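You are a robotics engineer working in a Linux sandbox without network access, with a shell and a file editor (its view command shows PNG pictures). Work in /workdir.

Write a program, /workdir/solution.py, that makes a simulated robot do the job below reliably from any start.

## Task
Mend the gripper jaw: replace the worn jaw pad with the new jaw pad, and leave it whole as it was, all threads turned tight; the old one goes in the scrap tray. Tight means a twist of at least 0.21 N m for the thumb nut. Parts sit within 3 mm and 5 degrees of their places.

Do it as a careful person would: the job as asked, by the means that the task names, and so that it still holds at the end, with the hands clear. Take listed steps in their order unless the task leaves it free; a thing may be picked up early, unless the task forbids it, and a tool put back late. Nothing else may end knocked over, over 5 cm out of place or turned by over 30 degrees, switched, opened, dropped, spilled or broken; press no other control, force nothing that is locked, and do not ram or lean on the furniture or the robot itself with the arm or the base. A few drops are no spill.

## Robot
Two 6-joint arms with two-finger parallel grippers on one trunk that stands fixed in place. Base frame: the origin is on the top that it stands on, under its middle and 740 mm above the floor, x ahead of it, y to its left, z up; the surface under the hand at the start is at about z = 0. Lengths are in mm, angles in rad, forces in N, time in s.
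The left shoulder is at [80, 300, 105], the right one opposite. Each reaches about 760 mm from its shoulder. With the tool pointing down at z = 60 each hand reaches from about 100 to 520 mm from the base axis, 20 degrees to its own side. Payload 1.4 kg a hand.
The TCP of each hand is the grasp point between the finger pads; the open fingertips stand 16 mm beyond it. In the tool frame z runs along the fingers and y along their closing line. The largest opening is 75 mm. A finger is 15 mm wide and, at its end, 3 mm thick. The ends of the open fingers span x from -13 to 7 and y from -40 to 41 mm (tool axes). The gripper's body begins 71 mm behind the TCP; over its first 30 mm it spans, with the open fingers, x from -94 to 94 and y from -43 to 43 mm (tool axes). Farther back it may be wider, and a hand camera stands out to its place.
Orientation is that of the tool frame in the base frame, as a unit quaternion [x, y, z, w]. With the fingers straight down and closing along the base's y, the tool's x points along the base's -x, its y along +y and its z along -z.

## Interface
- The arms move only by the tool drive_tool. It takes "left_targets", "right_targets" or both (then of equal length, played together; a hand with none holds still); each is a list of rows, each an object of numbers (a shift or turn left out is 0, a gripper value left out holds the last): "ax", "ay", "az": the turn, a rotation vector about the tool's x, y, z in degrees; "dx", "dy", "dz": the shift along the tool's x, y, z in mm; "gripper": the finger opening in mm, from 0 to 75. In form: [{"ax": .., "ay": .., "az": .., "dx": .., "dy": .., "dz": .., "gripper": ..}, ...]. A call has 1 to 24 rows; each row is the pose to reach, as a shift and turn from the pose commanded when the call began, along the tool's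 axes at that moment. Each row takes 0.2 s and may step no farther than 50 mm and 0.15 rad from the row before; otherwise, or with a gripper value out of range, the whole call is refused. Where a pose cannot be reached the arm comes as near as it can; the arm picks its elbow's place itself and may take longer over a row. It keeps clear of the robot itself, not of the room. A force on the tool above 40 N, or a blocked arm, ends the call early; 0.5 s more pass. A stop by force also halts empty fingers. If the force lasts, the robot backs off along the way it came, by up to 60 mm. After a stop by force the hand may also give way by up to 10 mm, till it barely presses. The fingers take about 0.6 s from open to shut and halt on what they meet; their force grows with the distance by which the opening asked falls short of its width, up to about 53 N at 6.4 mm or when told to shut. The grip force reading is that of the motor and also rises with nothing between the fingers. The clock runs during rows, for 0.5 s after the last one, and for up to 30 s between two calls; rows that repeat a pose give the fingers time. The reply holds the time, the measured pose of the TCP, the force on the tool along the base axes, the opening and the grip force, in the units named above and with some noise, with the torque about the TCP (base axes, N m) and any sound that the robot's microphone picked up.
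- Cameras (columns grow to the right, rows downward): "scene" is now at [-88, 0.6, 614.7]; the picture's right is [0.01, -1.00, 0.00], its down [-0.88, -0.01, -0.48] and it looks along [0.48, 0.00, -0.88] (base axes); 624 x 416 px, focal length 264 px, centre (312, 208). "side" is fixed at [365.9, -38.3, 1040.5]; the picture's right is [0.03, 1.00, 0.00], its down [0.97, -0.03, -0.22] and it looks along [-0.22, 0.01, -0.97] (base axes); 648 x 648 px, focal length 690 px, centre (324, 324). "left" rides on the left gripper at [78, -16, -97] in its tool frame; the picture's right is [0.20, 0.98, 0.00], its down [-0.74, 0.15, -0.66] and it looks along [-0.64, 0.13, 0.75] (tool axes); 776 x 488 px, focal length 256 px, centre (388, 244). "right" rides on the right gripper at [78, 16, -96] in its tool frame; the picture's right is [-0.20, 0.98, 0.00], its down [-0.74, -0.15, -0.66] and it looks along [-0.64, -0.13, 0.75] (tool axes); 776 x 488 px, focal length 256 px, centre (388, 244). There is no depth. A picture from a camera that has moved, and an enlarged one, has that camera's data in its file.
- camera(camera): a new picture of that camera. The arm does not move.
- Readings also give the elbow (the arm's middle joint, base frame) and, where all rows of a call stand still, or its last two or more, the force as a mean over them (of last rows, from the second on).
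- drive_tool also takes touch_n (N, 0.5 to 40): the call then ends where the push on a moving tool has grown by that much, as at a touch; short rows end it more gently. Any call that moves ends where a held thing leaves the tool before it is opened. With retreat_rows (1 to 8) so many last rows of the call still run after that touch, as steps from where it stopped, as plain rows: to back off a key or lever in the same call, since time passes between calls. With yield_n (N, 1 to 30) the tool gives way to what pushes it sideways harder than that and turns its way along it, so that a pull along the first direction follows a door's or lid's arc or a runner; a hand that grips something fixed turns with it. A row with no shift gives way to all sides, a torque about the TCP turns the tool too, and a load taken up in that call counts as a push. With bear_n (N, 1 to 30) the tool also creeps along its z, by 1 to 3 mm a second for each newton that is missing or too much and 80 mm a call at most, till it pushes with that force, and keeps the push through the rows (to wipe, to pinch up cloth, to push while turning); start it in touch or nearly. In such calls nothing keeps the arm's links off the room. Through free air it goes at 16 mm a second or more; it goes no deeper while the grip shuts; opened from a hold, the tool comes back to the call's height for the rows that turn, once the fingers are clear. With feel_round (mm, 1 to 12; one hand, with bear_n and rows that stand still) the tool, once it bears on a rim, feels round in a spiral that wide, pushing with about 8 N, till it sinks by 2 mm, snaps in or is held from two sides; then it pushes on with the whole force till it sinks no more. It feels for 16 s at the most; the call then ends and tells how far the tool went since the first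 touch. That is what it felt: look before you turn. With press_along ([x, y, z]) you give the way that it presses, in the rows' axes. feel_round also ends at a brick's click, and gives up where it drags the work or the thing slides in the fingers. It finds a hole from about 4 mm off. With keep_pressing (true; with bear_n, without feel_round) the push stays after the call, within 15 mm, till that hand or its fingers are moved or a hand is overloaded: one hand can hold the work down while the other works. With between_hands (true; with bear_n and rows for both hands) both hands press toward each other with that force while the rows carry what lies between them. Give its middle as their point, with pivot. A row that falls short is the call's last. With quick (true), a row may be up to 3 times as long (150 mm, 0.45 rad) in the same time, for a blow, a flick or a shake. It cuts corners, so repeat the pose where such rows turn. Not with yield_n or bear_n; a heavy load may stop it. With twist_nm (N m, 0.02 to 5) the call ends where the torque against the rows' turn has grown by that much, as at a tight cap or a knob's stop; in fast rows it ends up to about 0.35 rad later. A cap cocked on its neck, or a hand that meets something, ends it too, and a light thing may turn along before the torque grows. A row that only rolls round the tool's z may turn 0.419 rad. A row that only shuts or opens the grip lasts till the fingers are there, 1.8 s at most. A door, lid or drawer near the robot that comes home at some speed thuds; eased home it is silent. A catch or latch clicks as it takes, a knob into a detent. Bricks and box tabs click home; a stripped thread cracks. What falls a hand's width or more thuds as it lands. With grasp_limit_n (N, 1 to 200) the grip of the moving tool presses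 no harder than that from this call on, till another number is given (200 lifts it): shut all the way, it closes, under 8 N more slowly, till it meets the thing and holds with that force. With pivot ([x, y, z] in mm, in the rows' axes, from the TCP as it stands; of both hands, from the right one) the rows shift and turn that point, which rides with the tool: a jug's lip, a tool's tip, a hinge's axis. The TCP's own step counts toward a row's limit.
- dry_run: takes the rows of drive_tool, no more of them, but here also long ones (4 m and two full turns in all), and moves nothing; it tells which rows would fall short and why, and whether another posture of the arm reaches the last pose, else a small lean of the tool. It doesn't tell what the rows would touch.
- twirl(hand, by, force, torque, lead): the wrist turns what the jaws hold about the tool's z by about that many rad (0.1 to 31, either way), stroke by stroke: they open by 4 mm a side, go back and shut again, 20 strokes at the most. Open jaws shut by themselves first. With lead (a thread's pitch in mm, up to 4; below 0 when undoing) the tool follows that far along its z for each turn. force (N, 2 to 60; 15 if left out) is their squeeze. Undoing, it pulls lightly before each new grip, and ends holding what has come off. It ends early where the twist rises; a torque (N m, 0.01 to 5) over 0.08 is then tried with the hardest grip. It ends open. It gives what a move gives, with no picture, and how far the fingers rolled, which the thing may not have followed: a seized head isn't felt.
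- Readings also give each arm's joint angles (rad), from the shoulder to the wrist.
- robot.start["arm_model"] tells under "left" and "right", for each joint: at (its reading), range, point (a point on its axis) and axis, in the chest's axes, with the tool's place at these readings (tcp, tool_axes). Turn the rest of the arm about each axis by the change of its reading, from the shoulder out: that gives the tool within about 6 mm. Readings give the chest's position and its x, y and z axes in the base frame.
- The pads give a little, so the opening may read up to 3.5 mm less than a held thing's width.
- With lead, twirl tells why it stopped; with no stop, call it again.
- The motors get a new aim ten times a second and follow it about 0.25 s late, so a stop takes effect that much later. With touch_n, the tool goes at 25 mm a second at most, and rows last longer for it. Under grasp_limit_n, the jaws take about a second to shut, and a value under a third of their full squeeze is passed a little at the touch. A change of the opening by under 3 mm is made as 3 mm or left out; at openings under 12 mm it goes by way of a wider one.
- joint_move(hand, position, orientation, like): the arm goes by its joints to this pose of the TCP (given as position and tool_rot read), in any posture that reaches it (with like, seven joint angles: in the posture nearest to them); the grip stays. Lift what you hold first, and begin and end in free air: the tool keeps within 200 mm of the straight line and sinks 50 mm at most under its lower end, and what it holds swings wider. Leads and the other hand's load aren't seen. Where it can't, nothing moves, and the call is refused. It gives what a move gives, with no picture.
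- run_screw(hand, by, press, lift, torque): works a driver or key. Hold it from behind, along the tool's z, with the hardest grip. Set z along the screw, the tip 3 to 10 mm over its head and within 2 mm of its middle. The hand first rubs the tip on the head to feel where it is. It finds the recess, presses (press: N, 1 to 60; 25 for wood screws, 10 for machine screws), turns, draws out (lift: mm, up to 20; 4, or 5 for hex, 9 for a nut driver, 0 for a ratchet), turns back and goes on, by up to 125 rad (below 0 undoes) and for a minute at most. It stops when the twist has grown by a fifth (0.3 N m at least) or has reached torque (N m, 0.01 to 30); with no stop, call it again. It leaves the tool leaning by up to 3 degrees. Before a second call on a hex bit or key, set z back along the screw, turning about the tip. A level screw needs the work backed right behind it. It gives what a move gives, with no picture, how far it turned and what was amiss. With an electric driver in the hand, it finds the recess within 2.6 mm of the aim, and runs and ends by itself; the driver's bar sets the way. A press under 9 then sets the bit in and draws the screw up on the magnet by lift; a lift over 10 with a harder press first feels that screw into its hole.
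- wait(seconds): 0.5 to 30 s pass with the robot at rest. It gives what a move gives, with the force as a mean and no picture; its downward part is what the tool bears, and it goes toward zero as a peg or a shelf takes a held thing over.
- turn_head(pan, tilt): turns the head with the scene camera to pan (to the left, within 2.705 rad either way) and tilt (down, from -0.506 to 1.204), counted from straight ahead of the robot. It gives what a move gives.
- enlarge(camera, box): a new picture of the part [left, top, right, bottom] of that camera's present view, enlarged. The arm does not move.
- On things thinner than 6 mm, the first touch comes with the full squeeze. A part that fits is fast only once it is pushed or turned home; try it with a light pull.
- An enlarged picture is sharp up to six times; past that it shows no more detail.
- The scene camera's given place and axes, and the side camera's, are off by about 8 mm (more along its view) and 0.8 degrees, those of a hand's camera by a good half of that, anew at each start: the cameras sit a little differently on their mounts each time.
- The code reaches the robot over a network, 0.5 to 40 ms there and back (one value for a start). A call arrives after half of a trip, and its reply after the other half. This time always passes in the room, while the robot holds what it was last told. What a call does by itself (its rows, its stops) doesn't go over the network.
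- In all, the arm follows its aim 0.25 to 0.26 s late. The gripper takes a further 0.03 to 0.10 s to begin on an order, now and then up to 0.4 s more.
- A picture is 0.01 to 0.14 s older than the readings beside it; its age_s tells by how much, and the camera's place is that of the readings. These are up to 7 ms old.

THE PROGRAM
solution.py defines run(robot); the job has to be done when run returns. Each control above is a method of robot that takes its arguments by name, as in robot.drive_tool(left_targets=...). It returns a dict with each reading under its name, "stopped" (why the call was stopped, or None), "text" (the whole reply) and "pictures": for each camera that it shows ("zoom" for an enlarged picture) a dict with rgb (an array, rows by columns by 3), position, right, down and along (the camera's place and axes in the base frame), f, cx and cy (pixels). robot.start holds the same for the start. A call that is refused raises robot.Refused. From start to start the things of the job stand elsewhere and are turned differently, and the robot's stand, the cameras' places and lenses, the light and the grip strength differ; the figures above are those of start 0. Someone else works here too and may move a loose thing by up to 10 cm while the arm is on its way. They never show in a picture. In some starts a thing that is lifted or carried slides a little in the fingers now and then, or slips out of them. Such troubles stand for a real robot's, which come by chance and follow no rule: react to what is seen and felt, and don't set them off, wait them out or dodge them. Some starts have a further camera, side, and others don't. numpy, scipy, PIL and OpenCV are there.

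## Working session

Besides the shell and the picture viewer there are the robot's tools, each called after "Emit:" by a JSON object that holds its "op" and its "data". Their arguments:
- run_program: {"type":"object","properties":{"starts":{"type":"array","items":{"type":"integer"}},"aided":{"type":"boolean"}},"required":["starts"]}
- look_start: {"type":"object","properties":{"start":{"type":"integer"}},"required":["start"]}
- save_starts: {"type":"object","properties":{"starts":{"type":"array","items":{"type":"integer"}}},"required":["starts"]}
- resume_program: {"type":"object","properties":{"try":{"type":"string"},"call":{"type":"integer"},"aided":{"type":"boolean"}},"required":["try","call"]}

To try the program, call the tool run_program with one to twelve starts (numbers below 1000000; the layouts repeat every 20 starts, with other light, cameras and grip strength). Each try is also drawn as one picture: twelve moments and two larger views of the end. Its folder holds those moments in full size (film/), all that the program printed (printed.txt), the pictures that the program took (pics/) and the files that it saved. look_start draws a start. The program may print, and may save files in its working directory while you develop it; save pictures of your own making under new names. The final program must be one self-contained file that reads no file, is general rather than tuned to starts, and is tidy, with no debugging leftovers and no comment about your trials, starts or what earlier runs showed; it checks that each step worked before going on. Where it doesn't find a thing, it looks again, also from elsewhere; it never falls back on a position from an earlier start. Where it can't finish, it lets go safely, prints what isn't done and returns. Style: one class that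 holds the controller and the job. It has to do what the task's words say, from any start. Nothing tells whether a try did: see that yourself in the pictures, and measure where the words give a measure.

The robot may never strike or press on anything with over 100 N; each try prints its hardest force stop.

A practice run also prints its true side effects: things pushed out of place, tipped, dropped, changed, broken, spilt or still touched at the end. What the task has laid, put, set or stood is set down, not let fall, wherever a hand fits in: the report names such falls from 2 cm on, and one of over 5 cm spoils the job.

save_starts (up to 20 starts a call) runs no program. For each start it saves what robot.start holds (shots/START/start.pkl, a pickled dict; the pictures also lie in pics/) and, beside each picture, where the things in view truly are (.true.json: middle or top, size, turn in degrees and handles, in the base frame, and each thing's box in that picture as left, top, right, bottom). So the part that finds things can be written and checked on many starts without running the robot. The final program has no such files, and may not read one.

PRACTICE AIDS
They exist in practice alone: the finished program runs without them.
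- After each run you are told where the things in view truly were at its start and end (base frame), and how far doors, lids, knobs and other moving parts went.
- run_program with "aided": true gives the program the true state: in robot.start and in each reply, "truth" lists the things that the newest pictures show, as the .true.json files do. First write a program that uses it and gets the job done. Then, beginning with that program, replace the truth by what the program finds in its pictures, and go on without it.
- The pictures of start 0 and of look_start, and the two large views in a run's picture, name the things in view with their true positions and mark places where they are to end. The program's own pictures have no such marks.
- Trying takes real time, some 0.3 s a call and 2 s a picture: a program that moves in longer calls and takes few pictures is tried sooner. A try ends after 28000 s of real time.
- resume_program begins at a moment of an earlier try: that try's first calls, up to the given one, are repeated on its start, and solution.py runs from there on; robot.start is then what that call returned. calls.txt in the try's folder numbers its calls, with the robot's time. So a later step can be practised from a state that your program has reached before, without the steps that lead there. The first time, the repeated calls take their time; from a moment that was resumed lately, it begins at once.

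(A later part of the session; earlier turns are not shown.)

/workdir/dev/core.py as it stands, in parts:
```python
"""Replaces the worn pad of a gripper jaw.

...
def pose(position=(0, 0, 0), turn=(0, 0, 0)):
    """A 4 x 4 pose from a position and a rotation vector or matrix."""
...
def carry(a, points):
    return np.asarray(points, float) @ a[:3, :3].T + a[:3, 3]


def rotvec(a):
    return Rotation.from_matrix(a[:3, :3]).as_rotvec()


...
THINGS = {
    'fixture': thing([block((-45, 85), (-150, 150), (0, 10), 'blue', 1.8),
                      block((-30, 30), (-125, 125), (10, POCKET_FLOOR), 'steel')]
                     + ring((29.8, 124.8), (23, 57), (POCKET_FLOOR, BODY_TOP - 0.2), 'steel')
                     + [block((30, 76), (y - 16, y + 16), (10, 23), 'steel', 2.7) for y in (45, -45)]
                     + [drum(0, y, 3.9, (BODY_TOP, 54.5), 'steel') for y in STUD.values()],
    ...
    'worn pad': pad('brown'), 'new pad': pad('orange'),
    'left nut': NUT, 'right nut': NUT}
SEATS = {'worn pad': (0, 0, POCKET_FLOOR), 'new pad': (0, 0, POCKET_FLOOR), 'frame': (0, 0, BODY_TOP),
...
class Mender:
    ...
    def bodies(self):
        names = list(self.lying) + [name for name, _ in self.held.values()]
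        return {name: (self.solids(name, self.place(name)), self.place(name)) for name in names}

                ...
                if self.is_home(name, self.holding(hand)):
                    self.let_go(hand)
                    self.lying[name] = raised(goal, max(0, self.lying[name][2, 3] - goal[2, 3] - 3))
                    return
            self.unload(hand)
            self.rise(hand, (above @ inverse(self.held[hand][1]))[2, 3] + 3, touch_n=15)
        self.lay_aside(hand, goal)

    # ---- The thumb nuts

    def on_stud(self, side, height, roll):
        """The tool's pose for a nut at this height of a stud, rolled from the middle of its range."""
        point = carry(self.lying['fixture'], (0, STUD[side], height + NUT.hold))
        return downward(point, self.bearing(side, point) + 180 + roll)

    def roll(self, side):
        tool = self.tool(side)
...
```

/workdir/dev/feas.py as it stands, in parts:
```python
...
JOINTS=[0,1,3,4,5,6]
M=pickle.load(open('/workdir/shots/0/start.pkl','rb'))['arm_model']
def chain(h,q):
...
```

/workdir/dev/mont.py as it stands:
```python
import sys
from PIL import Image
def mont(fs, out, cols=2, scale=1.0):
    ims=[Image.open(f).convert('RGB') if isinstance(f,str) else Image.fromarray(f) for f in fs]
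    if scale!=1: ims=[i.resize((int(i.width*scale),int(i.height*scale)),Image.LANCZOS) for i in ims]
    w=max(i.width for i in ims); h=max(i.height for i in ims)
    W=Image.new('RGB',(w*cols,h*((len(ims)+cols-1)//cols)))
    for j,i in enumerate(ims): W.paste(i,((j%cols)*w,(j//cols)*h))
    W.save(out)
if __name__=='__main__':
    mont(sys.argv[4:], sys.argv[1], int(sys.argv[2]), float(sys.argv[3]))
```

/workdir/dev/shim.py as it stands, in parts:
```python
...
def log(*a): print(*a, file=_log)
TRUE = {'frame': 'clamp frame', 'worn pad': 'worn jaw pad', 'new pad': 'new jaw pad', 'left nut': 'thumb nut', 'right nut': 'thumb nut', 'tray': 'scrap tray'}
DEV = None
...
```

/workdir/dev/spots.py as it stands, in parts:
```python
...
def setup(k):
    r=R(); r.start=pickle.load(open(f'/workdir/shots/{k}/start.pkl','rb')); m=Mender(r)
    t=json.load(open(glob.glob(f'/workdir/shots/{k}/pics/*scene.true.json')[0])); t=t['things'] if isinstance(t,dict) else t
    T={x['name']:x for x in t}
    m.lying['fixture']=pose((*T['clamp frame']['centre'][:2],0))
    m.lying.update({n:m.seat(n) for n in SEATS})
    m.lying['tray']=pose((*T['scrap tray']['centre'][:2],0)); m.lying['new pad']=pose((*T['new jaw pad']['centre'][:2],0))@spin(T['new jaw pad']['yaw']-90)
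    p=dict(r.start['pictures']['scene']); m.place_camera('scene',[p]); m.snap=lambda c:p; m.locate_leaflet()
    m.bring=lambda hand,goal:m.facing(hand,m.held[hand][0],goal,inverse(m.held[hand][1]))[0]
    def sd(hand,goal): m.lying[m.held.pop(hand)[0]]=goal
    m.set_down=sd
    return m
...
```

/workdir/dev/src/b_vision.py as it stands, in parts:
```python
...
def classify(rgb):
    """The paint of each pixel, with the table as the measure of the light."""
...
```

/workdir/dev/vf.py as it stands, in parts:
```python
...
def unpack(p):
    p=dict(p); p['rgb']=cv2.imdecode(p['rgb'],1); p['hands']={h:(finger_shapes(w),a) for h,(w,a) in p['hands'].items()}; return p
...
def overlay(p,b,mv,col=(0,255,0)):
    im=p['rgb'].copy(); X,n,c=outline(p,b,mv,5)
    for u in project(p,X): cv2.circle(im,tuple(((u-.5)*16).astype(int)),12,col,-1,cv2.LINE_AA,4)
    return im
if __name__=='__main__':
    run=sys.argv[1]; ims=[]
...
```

View /tmp/a.png

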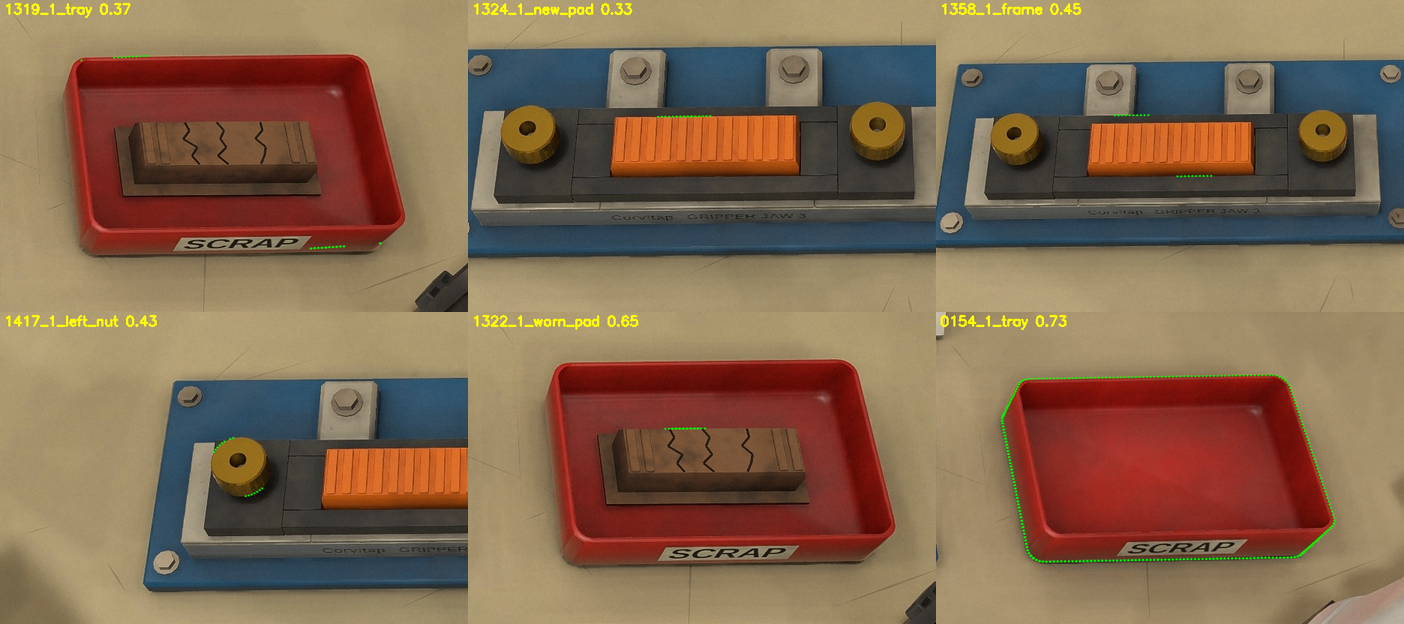

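```bash
cd /workdir/dev; cat > ex.py <<'E'
"""offline harness for examine"""
import sys,glob,pickle,time
from core import *
import core
from vf import unpack, overlay
from mont import mont
np.set_printoptions(precision=1, suppress=True, linewidth=190)
TRUE = {'frame': 'clamp frame', 'worn pad': 'worn jaw pad', 'new pad': 'new jaw pad', 'left nut': 'thumb nut', 'right nut': 'thumb nut', 'tray': 'scrap tray'}
def ortho(a): return pose(a[:3,3], rotvec(a))
class R: start=pickle.load(open('/workdir/shots/0/start.pkl','rb'))
def centre(name, at): return carry(at, (0, 0, 13 if 'pad' in name else THINGS[name].points[:, 2].max() / 2))
def load(f):
    name,guess,lying,views,r,at,tr=pickle.load(open(f,'rb'))
    views=[[unpack(q) for q in (v if isinstance(v,list) else [v])] for v in views]
    for v in views:
        for p in v: p['pose']=ortho(p['pose'])
    m=Mender(R); m.lying={k:ortho(v) for k,v in lying.items()}
    t=tr['things'] if isinstance(tr,dict) else tr
    tr=[(x['centre'],x['yaw'],x['tilt']) for x in t if x['name']==TRUE[name]]
    tr=min(tr,key=lambda x:np.linalg.norm(np.array(x[0][:2])-guess[:2,3])) if tr else None
    return m,name,guess,views,at,tr
def draw(m,name,views,at,tag=''):
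    ims=[]
    for v in views:
        im=overlay(v[-1],{**m.bodies(),name:(THINGS[name].shapes,at)},[name]); cv2.putText(im,tag,(5,22),0,.7,(255,255,0),2); ims.append(im)
    return ims+[np.zeros((10,10,3),np.uint8)]*(4-len(ims))
if __name__=='__main__':
    ims=[]
    for a in sys.argv[2:]:
        r,n=a.split('/'); m,name,guess,views,at,tr=load(f'/workdir/runs/{r}/exam_{int(n):04d}.pkl'); ims+=draw(m,name,views,at,a)
    mont(ims,'/tmp/a.png',4,float(sys.argv[1]))
E
python ex.py 0.5 027_start7/162 027_start7/858 027_start0/170 027_start0/396; grep -E '^ +\[(159|160|161|855|856|857):' ../runs/027_start7/log.txt | cut -c1-190;  grep -n 'examine \[162\]' -B30 ../runs/027_start7/log.txt | grep likely | cut -c1-260
```

```text
      [161:0] look fit fixture share 0.70 moved [-0.59 -1.04 -0.27] [-0.18 -0.16 -0.03]
      [161:1] examine fit left nut share 0.51 moved [0.54 0.72 0.6 ] [ 0.13  1.66 -0.31] centre [222.72 331.17  13.2 ] tilt 64 [51.32 -1.03] yaw -39.6 TRUE ([228.0, 328.0, 14.0], -163.0, 90)
      [161:2] examine fit left nut share 0.51 moved [ 0.97 -0.69 -0.41] [-0.81 -5.49  1.5 ] centre [223.14 330.84  13.79] tilt 58 [48.66  0.67] yaw -34.3 TRUE ([228.0, 328.0, 14.0], -163.0, 
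      [161:3] examine fit left nut share 0.47 moved [-0.73 -0.07 -2.42] [ 1.6   3.72 -3.06] centre [222.78 330.05  10.7 ] tilt 62 [50.46 -2.78] yaw -38.6 TRUE ([228.0, 328.0, 14.0], -163.0, 
      [161:4] examine fit left nut share 0.35 moved [-4.18  1.86  1.26] [ 0.76  0.19 -1.67] centre [218.6  331.53  11.91] tilt 62 [50.45 -4.6 ] yaw -39.6 TRUE ([228.0, 328.0, 14.0], -163.0, 
      [161:5] examine fit left nut share 0.60 moved [-0.23  1.37  0.49] [-0.25  0.89  0.7 ] centre [222.42 331.21  13.41] tilt 68 [53.08 -2.46] yaw 0.2 TRUE ([228.0, 328.0, 14.0], -163.0, 90
      [161:6] examine fit left nut share 0.49 moved [ 1.21 -0.88 -0.68] [-0.61 -3.13  1.75] centre [223.38 330.71  13.33] tilt 65 [51.87 -0.61] yaw 0.5 TRUE ([228.0, 328.0, 14.0], -163.0, 90
      [161:7] examine fit left nut share 0.47 moved [-0.71 -0.15 -1.75] [ 1.42  1.57 -3.51] centre [222.77 329.77  11.27] tilt 67 [52.37 -4.39] yaw 0.1 TRUE ([228.0, 328.0, 14.0], -163.0, 90
      [161:8] examine fit left nut share 0.39 moved [-3.78  1.64  1.71] [ 0.48 -0.22 -1.49] centre [218.94 331.08  13.02] tilt 66 [52.14 -5.94] yaw -0.3 TRUE ([228.0, 328.0, 14.0], -163.0, 9
      [161:9] examine fit left nut share 0.54 moved [-0.78  0.5  -0.28] [-0.38 -0.84  0.42] centre [224.34 331.38  15.5 ] tilt 160 [ -9.78 -17.11] yaw 102.6 TRUE ([228.0, 328.0, 14.0], -163.
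      [161:10] examine fit left nut share 0.48 moved [ 1.5  -1.87  2.12] [ 1.21 -0.22  0.48] centre [225.91 329.73  17.54] tilt 161 [ -9.44 -16.05] yaw 103.0 TRUE ([228.0, 328.0, 14.0], -163
      [161:11] examine fit left nut share 0.36 moved [-1.08  1.2  -2.09] [ 1.72 -0.4  -0.2 ] centre [224.9  331.28  15.34] tilt 163 [ -9.11 -14.38] yaw 102.6 TRUE ([228.0, 328.0, 14.0], -163
      [161:12] examine fit left nut share 0.55 moved [-0.44  0.09 -0.2 ] [ 0.85  2.91 -0.67] centre [223.84 331.56  15.21] tilt 162 [-12.04 -13.45] yaw 102.5 TRUE ([228.0, 328.0, 14.0], -163
      [161:13] examine fit left nut share 0.65 moved [0.68 0.43 0.38] [-0.15 -0.24 -0.06] centre [223.84 331.41  15.79] tilt 164 [13.82 -8.31] yaw 177.9 TRUE ([228.0, 328.0, 14.0], -163.0, 9
      [161:14] examine fit left nut share 0.47 moved [-1.7  -1.49  0.58] [-3.19 -0.55 -0.73] centre [222.23 329.25  16.52] tilt 161 [ 14.22 -11.53] yaw 178.0 TRUE ([228.0, 328.0, 14.0], -163
      [161:15] examine fit left nut share 0.53 moved [0.36 2.19 0.27] [ 1.02 -1.31  0.54] centre [222.87 331.67  16.81] tilt 161 [ 15.56 -10.42] yaw 178.3 TRUE ([228.0, 328.0, 14.0], -163.0,
      [161:16] examine fit left nut share 0.43 moved [ 1.37 -1.9   1.1 ] [ 2.92 -0.29  0.53] centre [224.31 330.38  17.84] tilt 162 [15.92 -7.51] yaw 177.9 TRUE ([228.0, 328.0, 14.0], -163.0
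      [857:0] look fit fixture share 0.85 moved [-0.52  1.76 -1.6 ] [ 0.62 -0.03 -0.37]
      [857:1] examine fit left nut share 0.95 moved [ 2.64 -1.6   0.79] [-0.4  -0.93 -0.32] centre [199.33 274.44  18.21] tilt 154 [-3.11 24.61] yaw -27.9 TRUE ([200.0, 278.0, 12.0], -46.0, 
      [857:2] examine fit left nut share 0.56 moved [-2.99  3.1  -3.97] [-5.78  1.97  1.92] centre [195.81 276.39  13.81] tilt 160 [-5.66 19.14] yaw -27.6 TRUE ([200.0, 278.0, 12.0], -46.0, 
      [857:3] examine fit left nut share 0.57 moved [ 0.02 -0.03 -2.19] [-1.4   1.69  0.31] centre [195.48 276.08  11.56] tilt 160 [-7.34 17.79] yaw -27.8 TRUE ([200.0, 278.0, 12.0], -46.0, 
      [857:4] examine fit left nut share 0.84 moved [0.01 2.77 5.34] [-0.83  0.35  0.39] centre [195.4  278.67  16.86] tilt 161 [-7.79 16.96] yaw -27.7 TRUE ([200.0, 278.0, 12.0], -46.0, 0)
      [857:5] examine fit left nut share 0.80 moved [ 1.9  -2.08  0.41] [-1.53  0.22 -0.31] centre [198.07 273.89  17.97] tilt 149 [10.81 27.87] yaw -144.2 TRUE ([200.0, 278.0, 12.0], -46.0,
      [857:6] examine fit left nut share 0.40 moved [-3.75  1.11 -4.53] [0.02 0.38 0.62] centre [194.2  275.03  13.42] tilt 149 [10.18 27.99] yaw -143.7 TRUE ([200.0, 278.0, 12.0], -46.0, 0)
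      [857:7] examine fit left nut share 0.42 moved [-0.29 -0.23 -2.43] [-0.14  0.62  0.59] centre [193.73 274.8   10.96] tilt 149 [ 9.35 27.98] yaw -143.3 TRUE ([200.0, 278.0, 12.0], -46.0,
      [857:8] examine fit left nut share 0.64 moved [0.2  3.55 5.13] [-2.37  1.59  0.81] centre [193.56 277.94  15.8 ] tilt 152 [ 7.59 26.03] yaw -142.0 TRUE ([200.0, 278.0, 12.0], -46.0, 0)
      [857:9] examine fit left nut share 0.69 moved [ 1.01 -0.34  0.18] [ 0.07  0.41 -0.66] centre [197.31 274.93  13.76] tilt 52 [ 6.88 44.62] yaw 56.6 TRUE ([200.0, 278.0, 12.0], -46.0, 0)
      [857:10] examine fit left nut share 0.36 moved [-1.57 -0.3  -3.48] [-1.34  0.03  0.48] centre [195.67 274.8   10.06] tilt 53 [ 6.52 45.48] yaw 56.3 TRUE ([200.0, 278.0, 12.0], -46.0, 0
      [857:11] examine fit left nut share 0.43 moved [-0.64 -0.65 -3.4 ] [-0.12 -0.08  0.45] centre [194.94 274.18   6.64] tilt 53 [ 6.11 45.6 ] yaw 56.5 TRUE ([200.0, 278.0, 12.0], -46.0, 0
      [857:12] examine fit left nut share 0.35 moved [1.18 5.83 2.32] [ 2.41 -1.34  1.46] centre [195.71 279.73   9.39] tilt 51 [ 4.15 44.25] yaw 58.2 TRUE ([200.0, 278.0, 12.0], -46.0, 0)
      [857:13] examine fit left nut share 0.70 moved [0.18 0.46 0.11] [ 0.15 -0.06  0.  ] centre [196.61 275.89  13.88] tilt 46 [ 9.08 40.25] yaw 75.2 TRUE ([200.0, 278.0, 12.0], -46.0, 0)
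      [857:14] examine fit left nut share 0.48 moved [-1.29 -0.   -3.43] [0.87 0.49 0.05] centre [195.38 275.76  10.56] tilt 45 [ 9.39 39.65] yaw 75.9 TRUE ([200.0, 278.0, 12.0], -46.0, 0)
      [857:15] examine fit left nut share 0.47 moved [-0.88 -0.75 -4.48] [ 0.96  0.17 -0.06] centre [194.54 274.86   6.21] tilt 44 [ 9.55 38.96] yaw 76.3 TRUE ([200.0, 278.0, 12.0], -46.0, 0
      [857:16] examine fit left nut share 0.44 moved [1.35 5.72 2.26] [ 0.23 -1.    0.85] centre [195.62 280.57   8.53] tilt 44 [ 8.26 38.93] yaw 76.2 TRUE ([200.0, 278.0, 12.0], -46.0, 0)
146-      likely 0.6s near [222.  327.   17.5] 0.88 [221. 335.  15.] t79 | 0.88 [222. 335.  15.] t74 | 0.83 [219. 328.  15.] t129 | 0.77 [225. 333.  12.] t153 | 0.71 [223. 329.  19.] t23
150-      likely 0.8s near [221.29 334.72  14.85] 0.86 [227. 331.  15.] t63 | 0.85 [228. 330.  15.] t67 | 0.80 [224. 329.  12.] t153 | 0.80 [224. 329.  12.] t153 | 0.76 [224. 330.  17.] t2
153-      likely 0.9s near [227.19 330.67  15.43] 0.83 [228. 331.  15.] t69 | 0.82 [228. 330.  15.] t73 | 0.76 [224. 329.  11.] t160 | 0.75 [224. 329.  11.] t160 | 0.74 [222. 329.  17.] t52
156-      likely 1.4s near [227.8  330.59  15.45] 0.80 [227. 330.  15.] t62 | 0.80 [228. 329.  15.] t67 | 0.76 [224. 329.  11.] t160 | 0.76 [224. 330.  10.] t164 | 0.72 [224. 330.  17.] t5
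```

View /tmp/a.png

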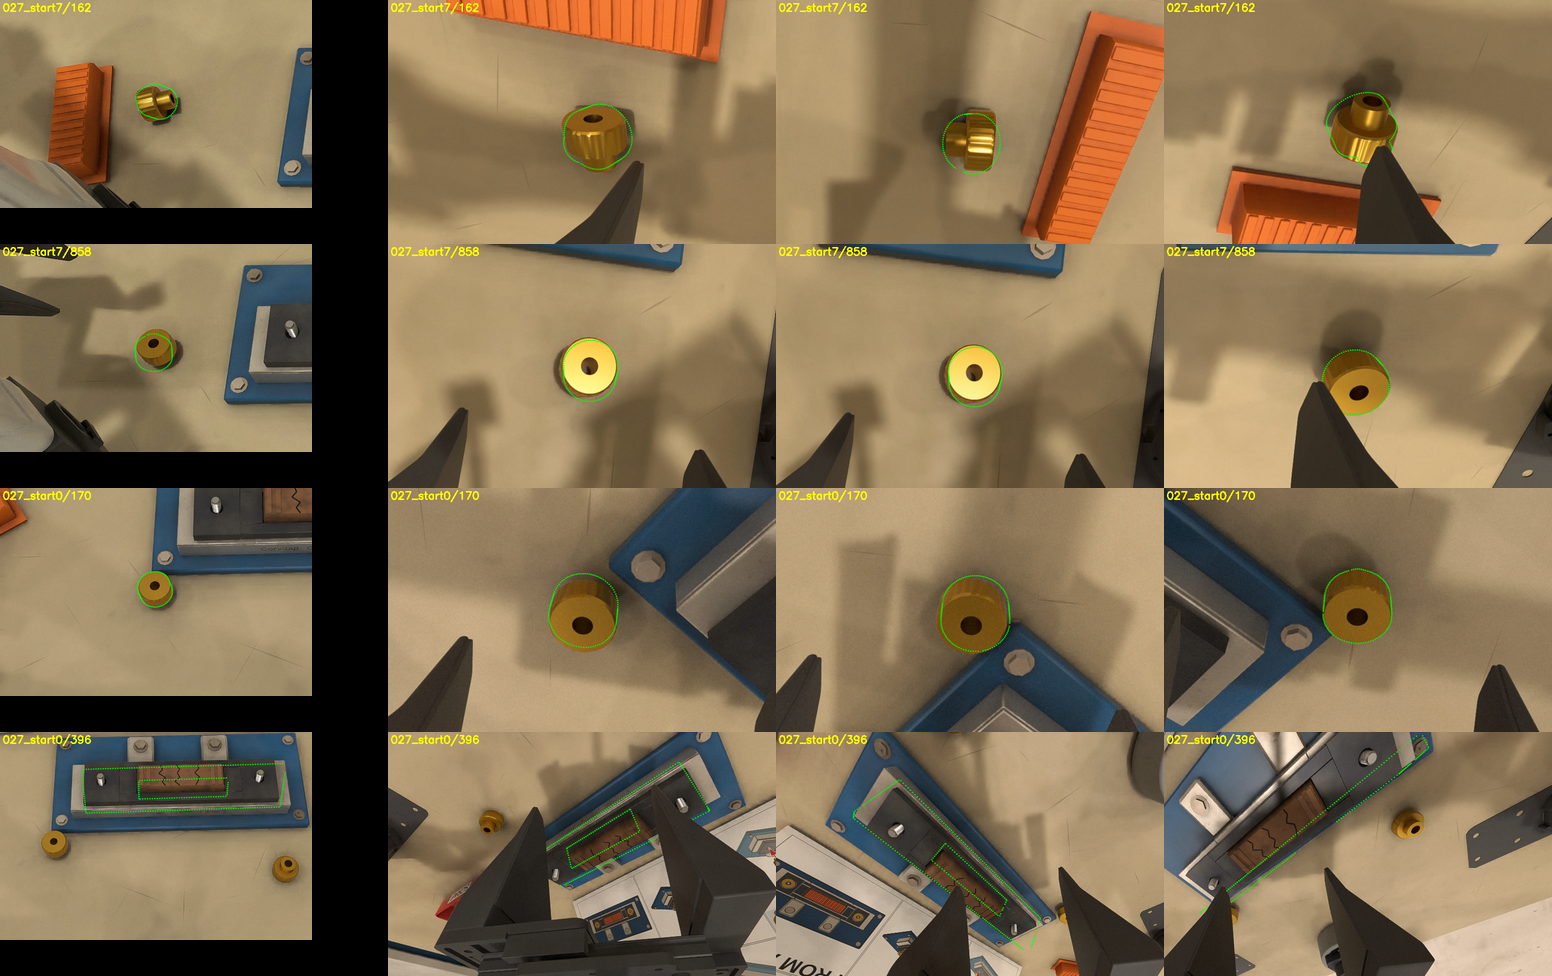

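```bash
cd /workdir/dev; grep -E '^(84[3-9]|85[0-8]) ' ../runs/027_start7/log.txt | cut -c1-330; python - <<'E'
from ex import *
m,name,guess,views,at,tr=load('/workdir/runs/027_start7/exam_0858.pkl')
im=views[1][0]['rgb']; print(im.shape)
for y in range(195,300,12): print([tuple(int(c) for c in im[y,x]) for x in (365,380,430,445,480)])
import glob
from PIL import Image
for k in range(20):
    s=pickle.load(open(f'/workdir/shots/{k}/start.pkl','rb')); out=[]
    for c in ('scene','left','right'):
        im=s['pictures'][c]['rgb']; p=classify(im); t=im[p==0]; out.append((np.median(t,0).astype(int).tolist(),np.percentile(t,99.5,axis=0).astype(int).tolist()))
    print(k,out)
E
```

```text
843 t1081 line<turn_up<move l x2  at [199.45 299.78  52.03] yaw -89 sl 41 F [-3.2, -1.5, 0.3] M [0.03, -0.02, -0.02] w 44.6 
844 t1082 line<rise<cruise l x2  at [198.85 298.81  98.14] yaw -88 sl 41 F [0.7, -0.1, -1.9] M [0.08, -0.12, 0.03] w 44.6 
845 t1084 cruise<rest<use l x20  at [207.45 323.95 114.96] yaw -92 sl 35 F [-0.1, -1.0, -1.4] M [-0.04, 0.02, 0.02] w 44.6 left hand out of reach, approached as far as the arm can: row 4 (row 4: joint 4 at its end (1 is at the shoulder); short by 11.0 mm and 0.035 rad)
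849 t1086 cruise<examine<examine l x24 {'g': 75} at [207.99 324.21 114.85] yaw -93 sl 34 F [-0.6, -0.4, -0.8] M [-0.03, -0.04, 0.04] w 74.4 left hand out of reach, approached as far as the arm can: row 1 (row 1: joint 4 at its end (1 is at the shoulder); short by 10.0 mm and 0.122 rad)
852 t1088 cruise<examine<examine l x13 {'g': 75} at [209.06 325.23 115.08] yaw -94 sl 34 F [-0.6, 0.0, -0.2] M [-0.04, -0.05, -0.01] w 74.4 left hand out of reach, approached as far as the arm can: row 1 (row 1: joint 4 at its end (1 is at the shoulder); short by 10.0 mm and 0.122 rad)
855 t1092 cruise<examine<examine l x8 {'g': 75} at [286.91 214.27 123.56] yaw -100 sl 0 F [-2.1, 1.1, -1.7] M [-0.06, -0.04, -0.03] w 74.4 
858 t1100 cruise<rest<use l x23  at [198.8  464.9  117.19] yaw -130 sl 0 F [1.4, 0.2, 0.7] M [0.01, 0.0, 0.03] w 74.4 
(488, 776, 3)
[(158, 135, 97), (255, 209, 88), (131, 95, 35), (168, 142, 105), (168, 146, 105)]
[(255, 211, 86), (255, 210, 82), (253, 202, 76), (169, 136, 90), (167, 145, 104)]
[(254, 217, 89), (253, 216, 88), (255, 210, 82), (254, 207, 79), (168, 145, 107)]
[(255, 223, 98), (254, 222, 97), (255, 217, 91), (255, 214, 87), (167, 141, 104)]
[(255, 228, 107), (255, 230, 106), (255, 224, 95), (255, 223, 96), (166, 143, 105)]
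[(255, 235, 116), (255, 237, 118), (255, 228, 107), (255, 227, 103), (161, 137, 101)]
[(252, 241, 127), (255, 243, 127), (254, 236, 119), (254, 230, 110), (153, 128, 94)]
[(255, 249, 145), (253, 246, 137), (255, 242, 130), (94, 67, 3), (138, 115, 83)]
[(134, 93, 44), (255, 249, 152), (217, 194, 108), (143, 120, 88), (129, 108, 76)]
0 [([170, 151, 116], [216, 200, 179]), ([199, 171, 129], [233, 203, 157]), ([167, 143, 106], [197, 170, 132])]
1 [([162, 148, 118], [184, 170, 143]), ([171, 151, 116], [188, 167, 134]), ([162, 143, 109], [185, 165, 129])]
2 [([184, 158, 122], [218, 194, 170]), ([176, 157, 128], [203, 183, 153]), ([167, 145, 113], [190, 168, 147])]
3 [([184, 158, 119], [212, 190, 166]), ([171, 148, 112], [189, 163, 128]), ([156, 135, 98], [177, 153, 117])]
4 [([167, 159, 128], [194, 186, 160]), ([192, 162, 121], [210, 178, 139]), ([165, 146, 111], [190, 169, 134])]
5 [([199, 172, 128], [241, 217, 187]), ([194, 166, 122], [211, 182, 137]), ([159, 138, 99], [195, 171, 129])]
6 [([195, 169, 130], [221, 199, 173]), ([182, 159, 124], [202, 178, 144]), ([178, 151, 115], [203, 173, 134])]
7 [([173, 154, 113], [195, 176, 140]), ([195, 168, 121], [213, 184, 140]), ([164, 141, 98], [186, 162, 120])]
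8 [([178, 156, 118], [225, 207, 181]), ([181, 159, 120], [197, 174, 135]), ([189, 165, 121], [210, 185, 142])]
9 [([179, 154, 118], [225, 206, 184]), ([182, 155, 117], [207, 177, 145]), ([148, 127, 95], [176, 153, 118])]
10 [([154, 140, 110], [192, 185, 171]), ([161, 148, 120], [184, 176, 164]), ([136, 119, 90], [160, 143, 112])]
11 [([158, 142, 105], [182, 164, 128]), ([171, 152, 117], [192, 173, 139]), ([136, 120, 89], [156, 139, 107])]
12 [([192, 164, 125], [233, 213, 191]), ([182, 152, 111], [197, 165, 125]), ([155, 129, 93], [174, 145, 109])]
13 [([232, 201, 168], [255, 241, 219]), ([187, 170, 137], [212, 196, 162]), ([183, 159, 123], [210, 191, 168])]
14 [([164, 147, 118], [208, 199, 189]), ([179, 155, 121], [196, 172, 139]), ([162, 147, 114], [184, 168, 135])]
15 [([202, 174, 132], [253, 231, 203]), ([201, 179, 135], [227, 205, 165]), ([177, 149, 103], [203, 173, 125])]
16 [([172, 155, 122], [213, 201, 186]), ([184, 162, 125], [199, 177, 141]), ([160, 142, 108], [183, 163, 126])]
17 [([172, 140, 101], [216, 187, 161]), ([189, 163, 121], [204, 177, 134]), ([141, 118, 85], [154, 131, 98])]
18 [([161, 131, 98], [179, 149, 122]), ([189, 169, 133], [204, 183, 150]), ([156, 136, 105], [177, 156, 126])]
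19 [([175, 156, 128], [215, 199, 189]), ([167, 152, 123], [184, 169, 141]), ([160, 139, 108], [177, 155, 126])]
```

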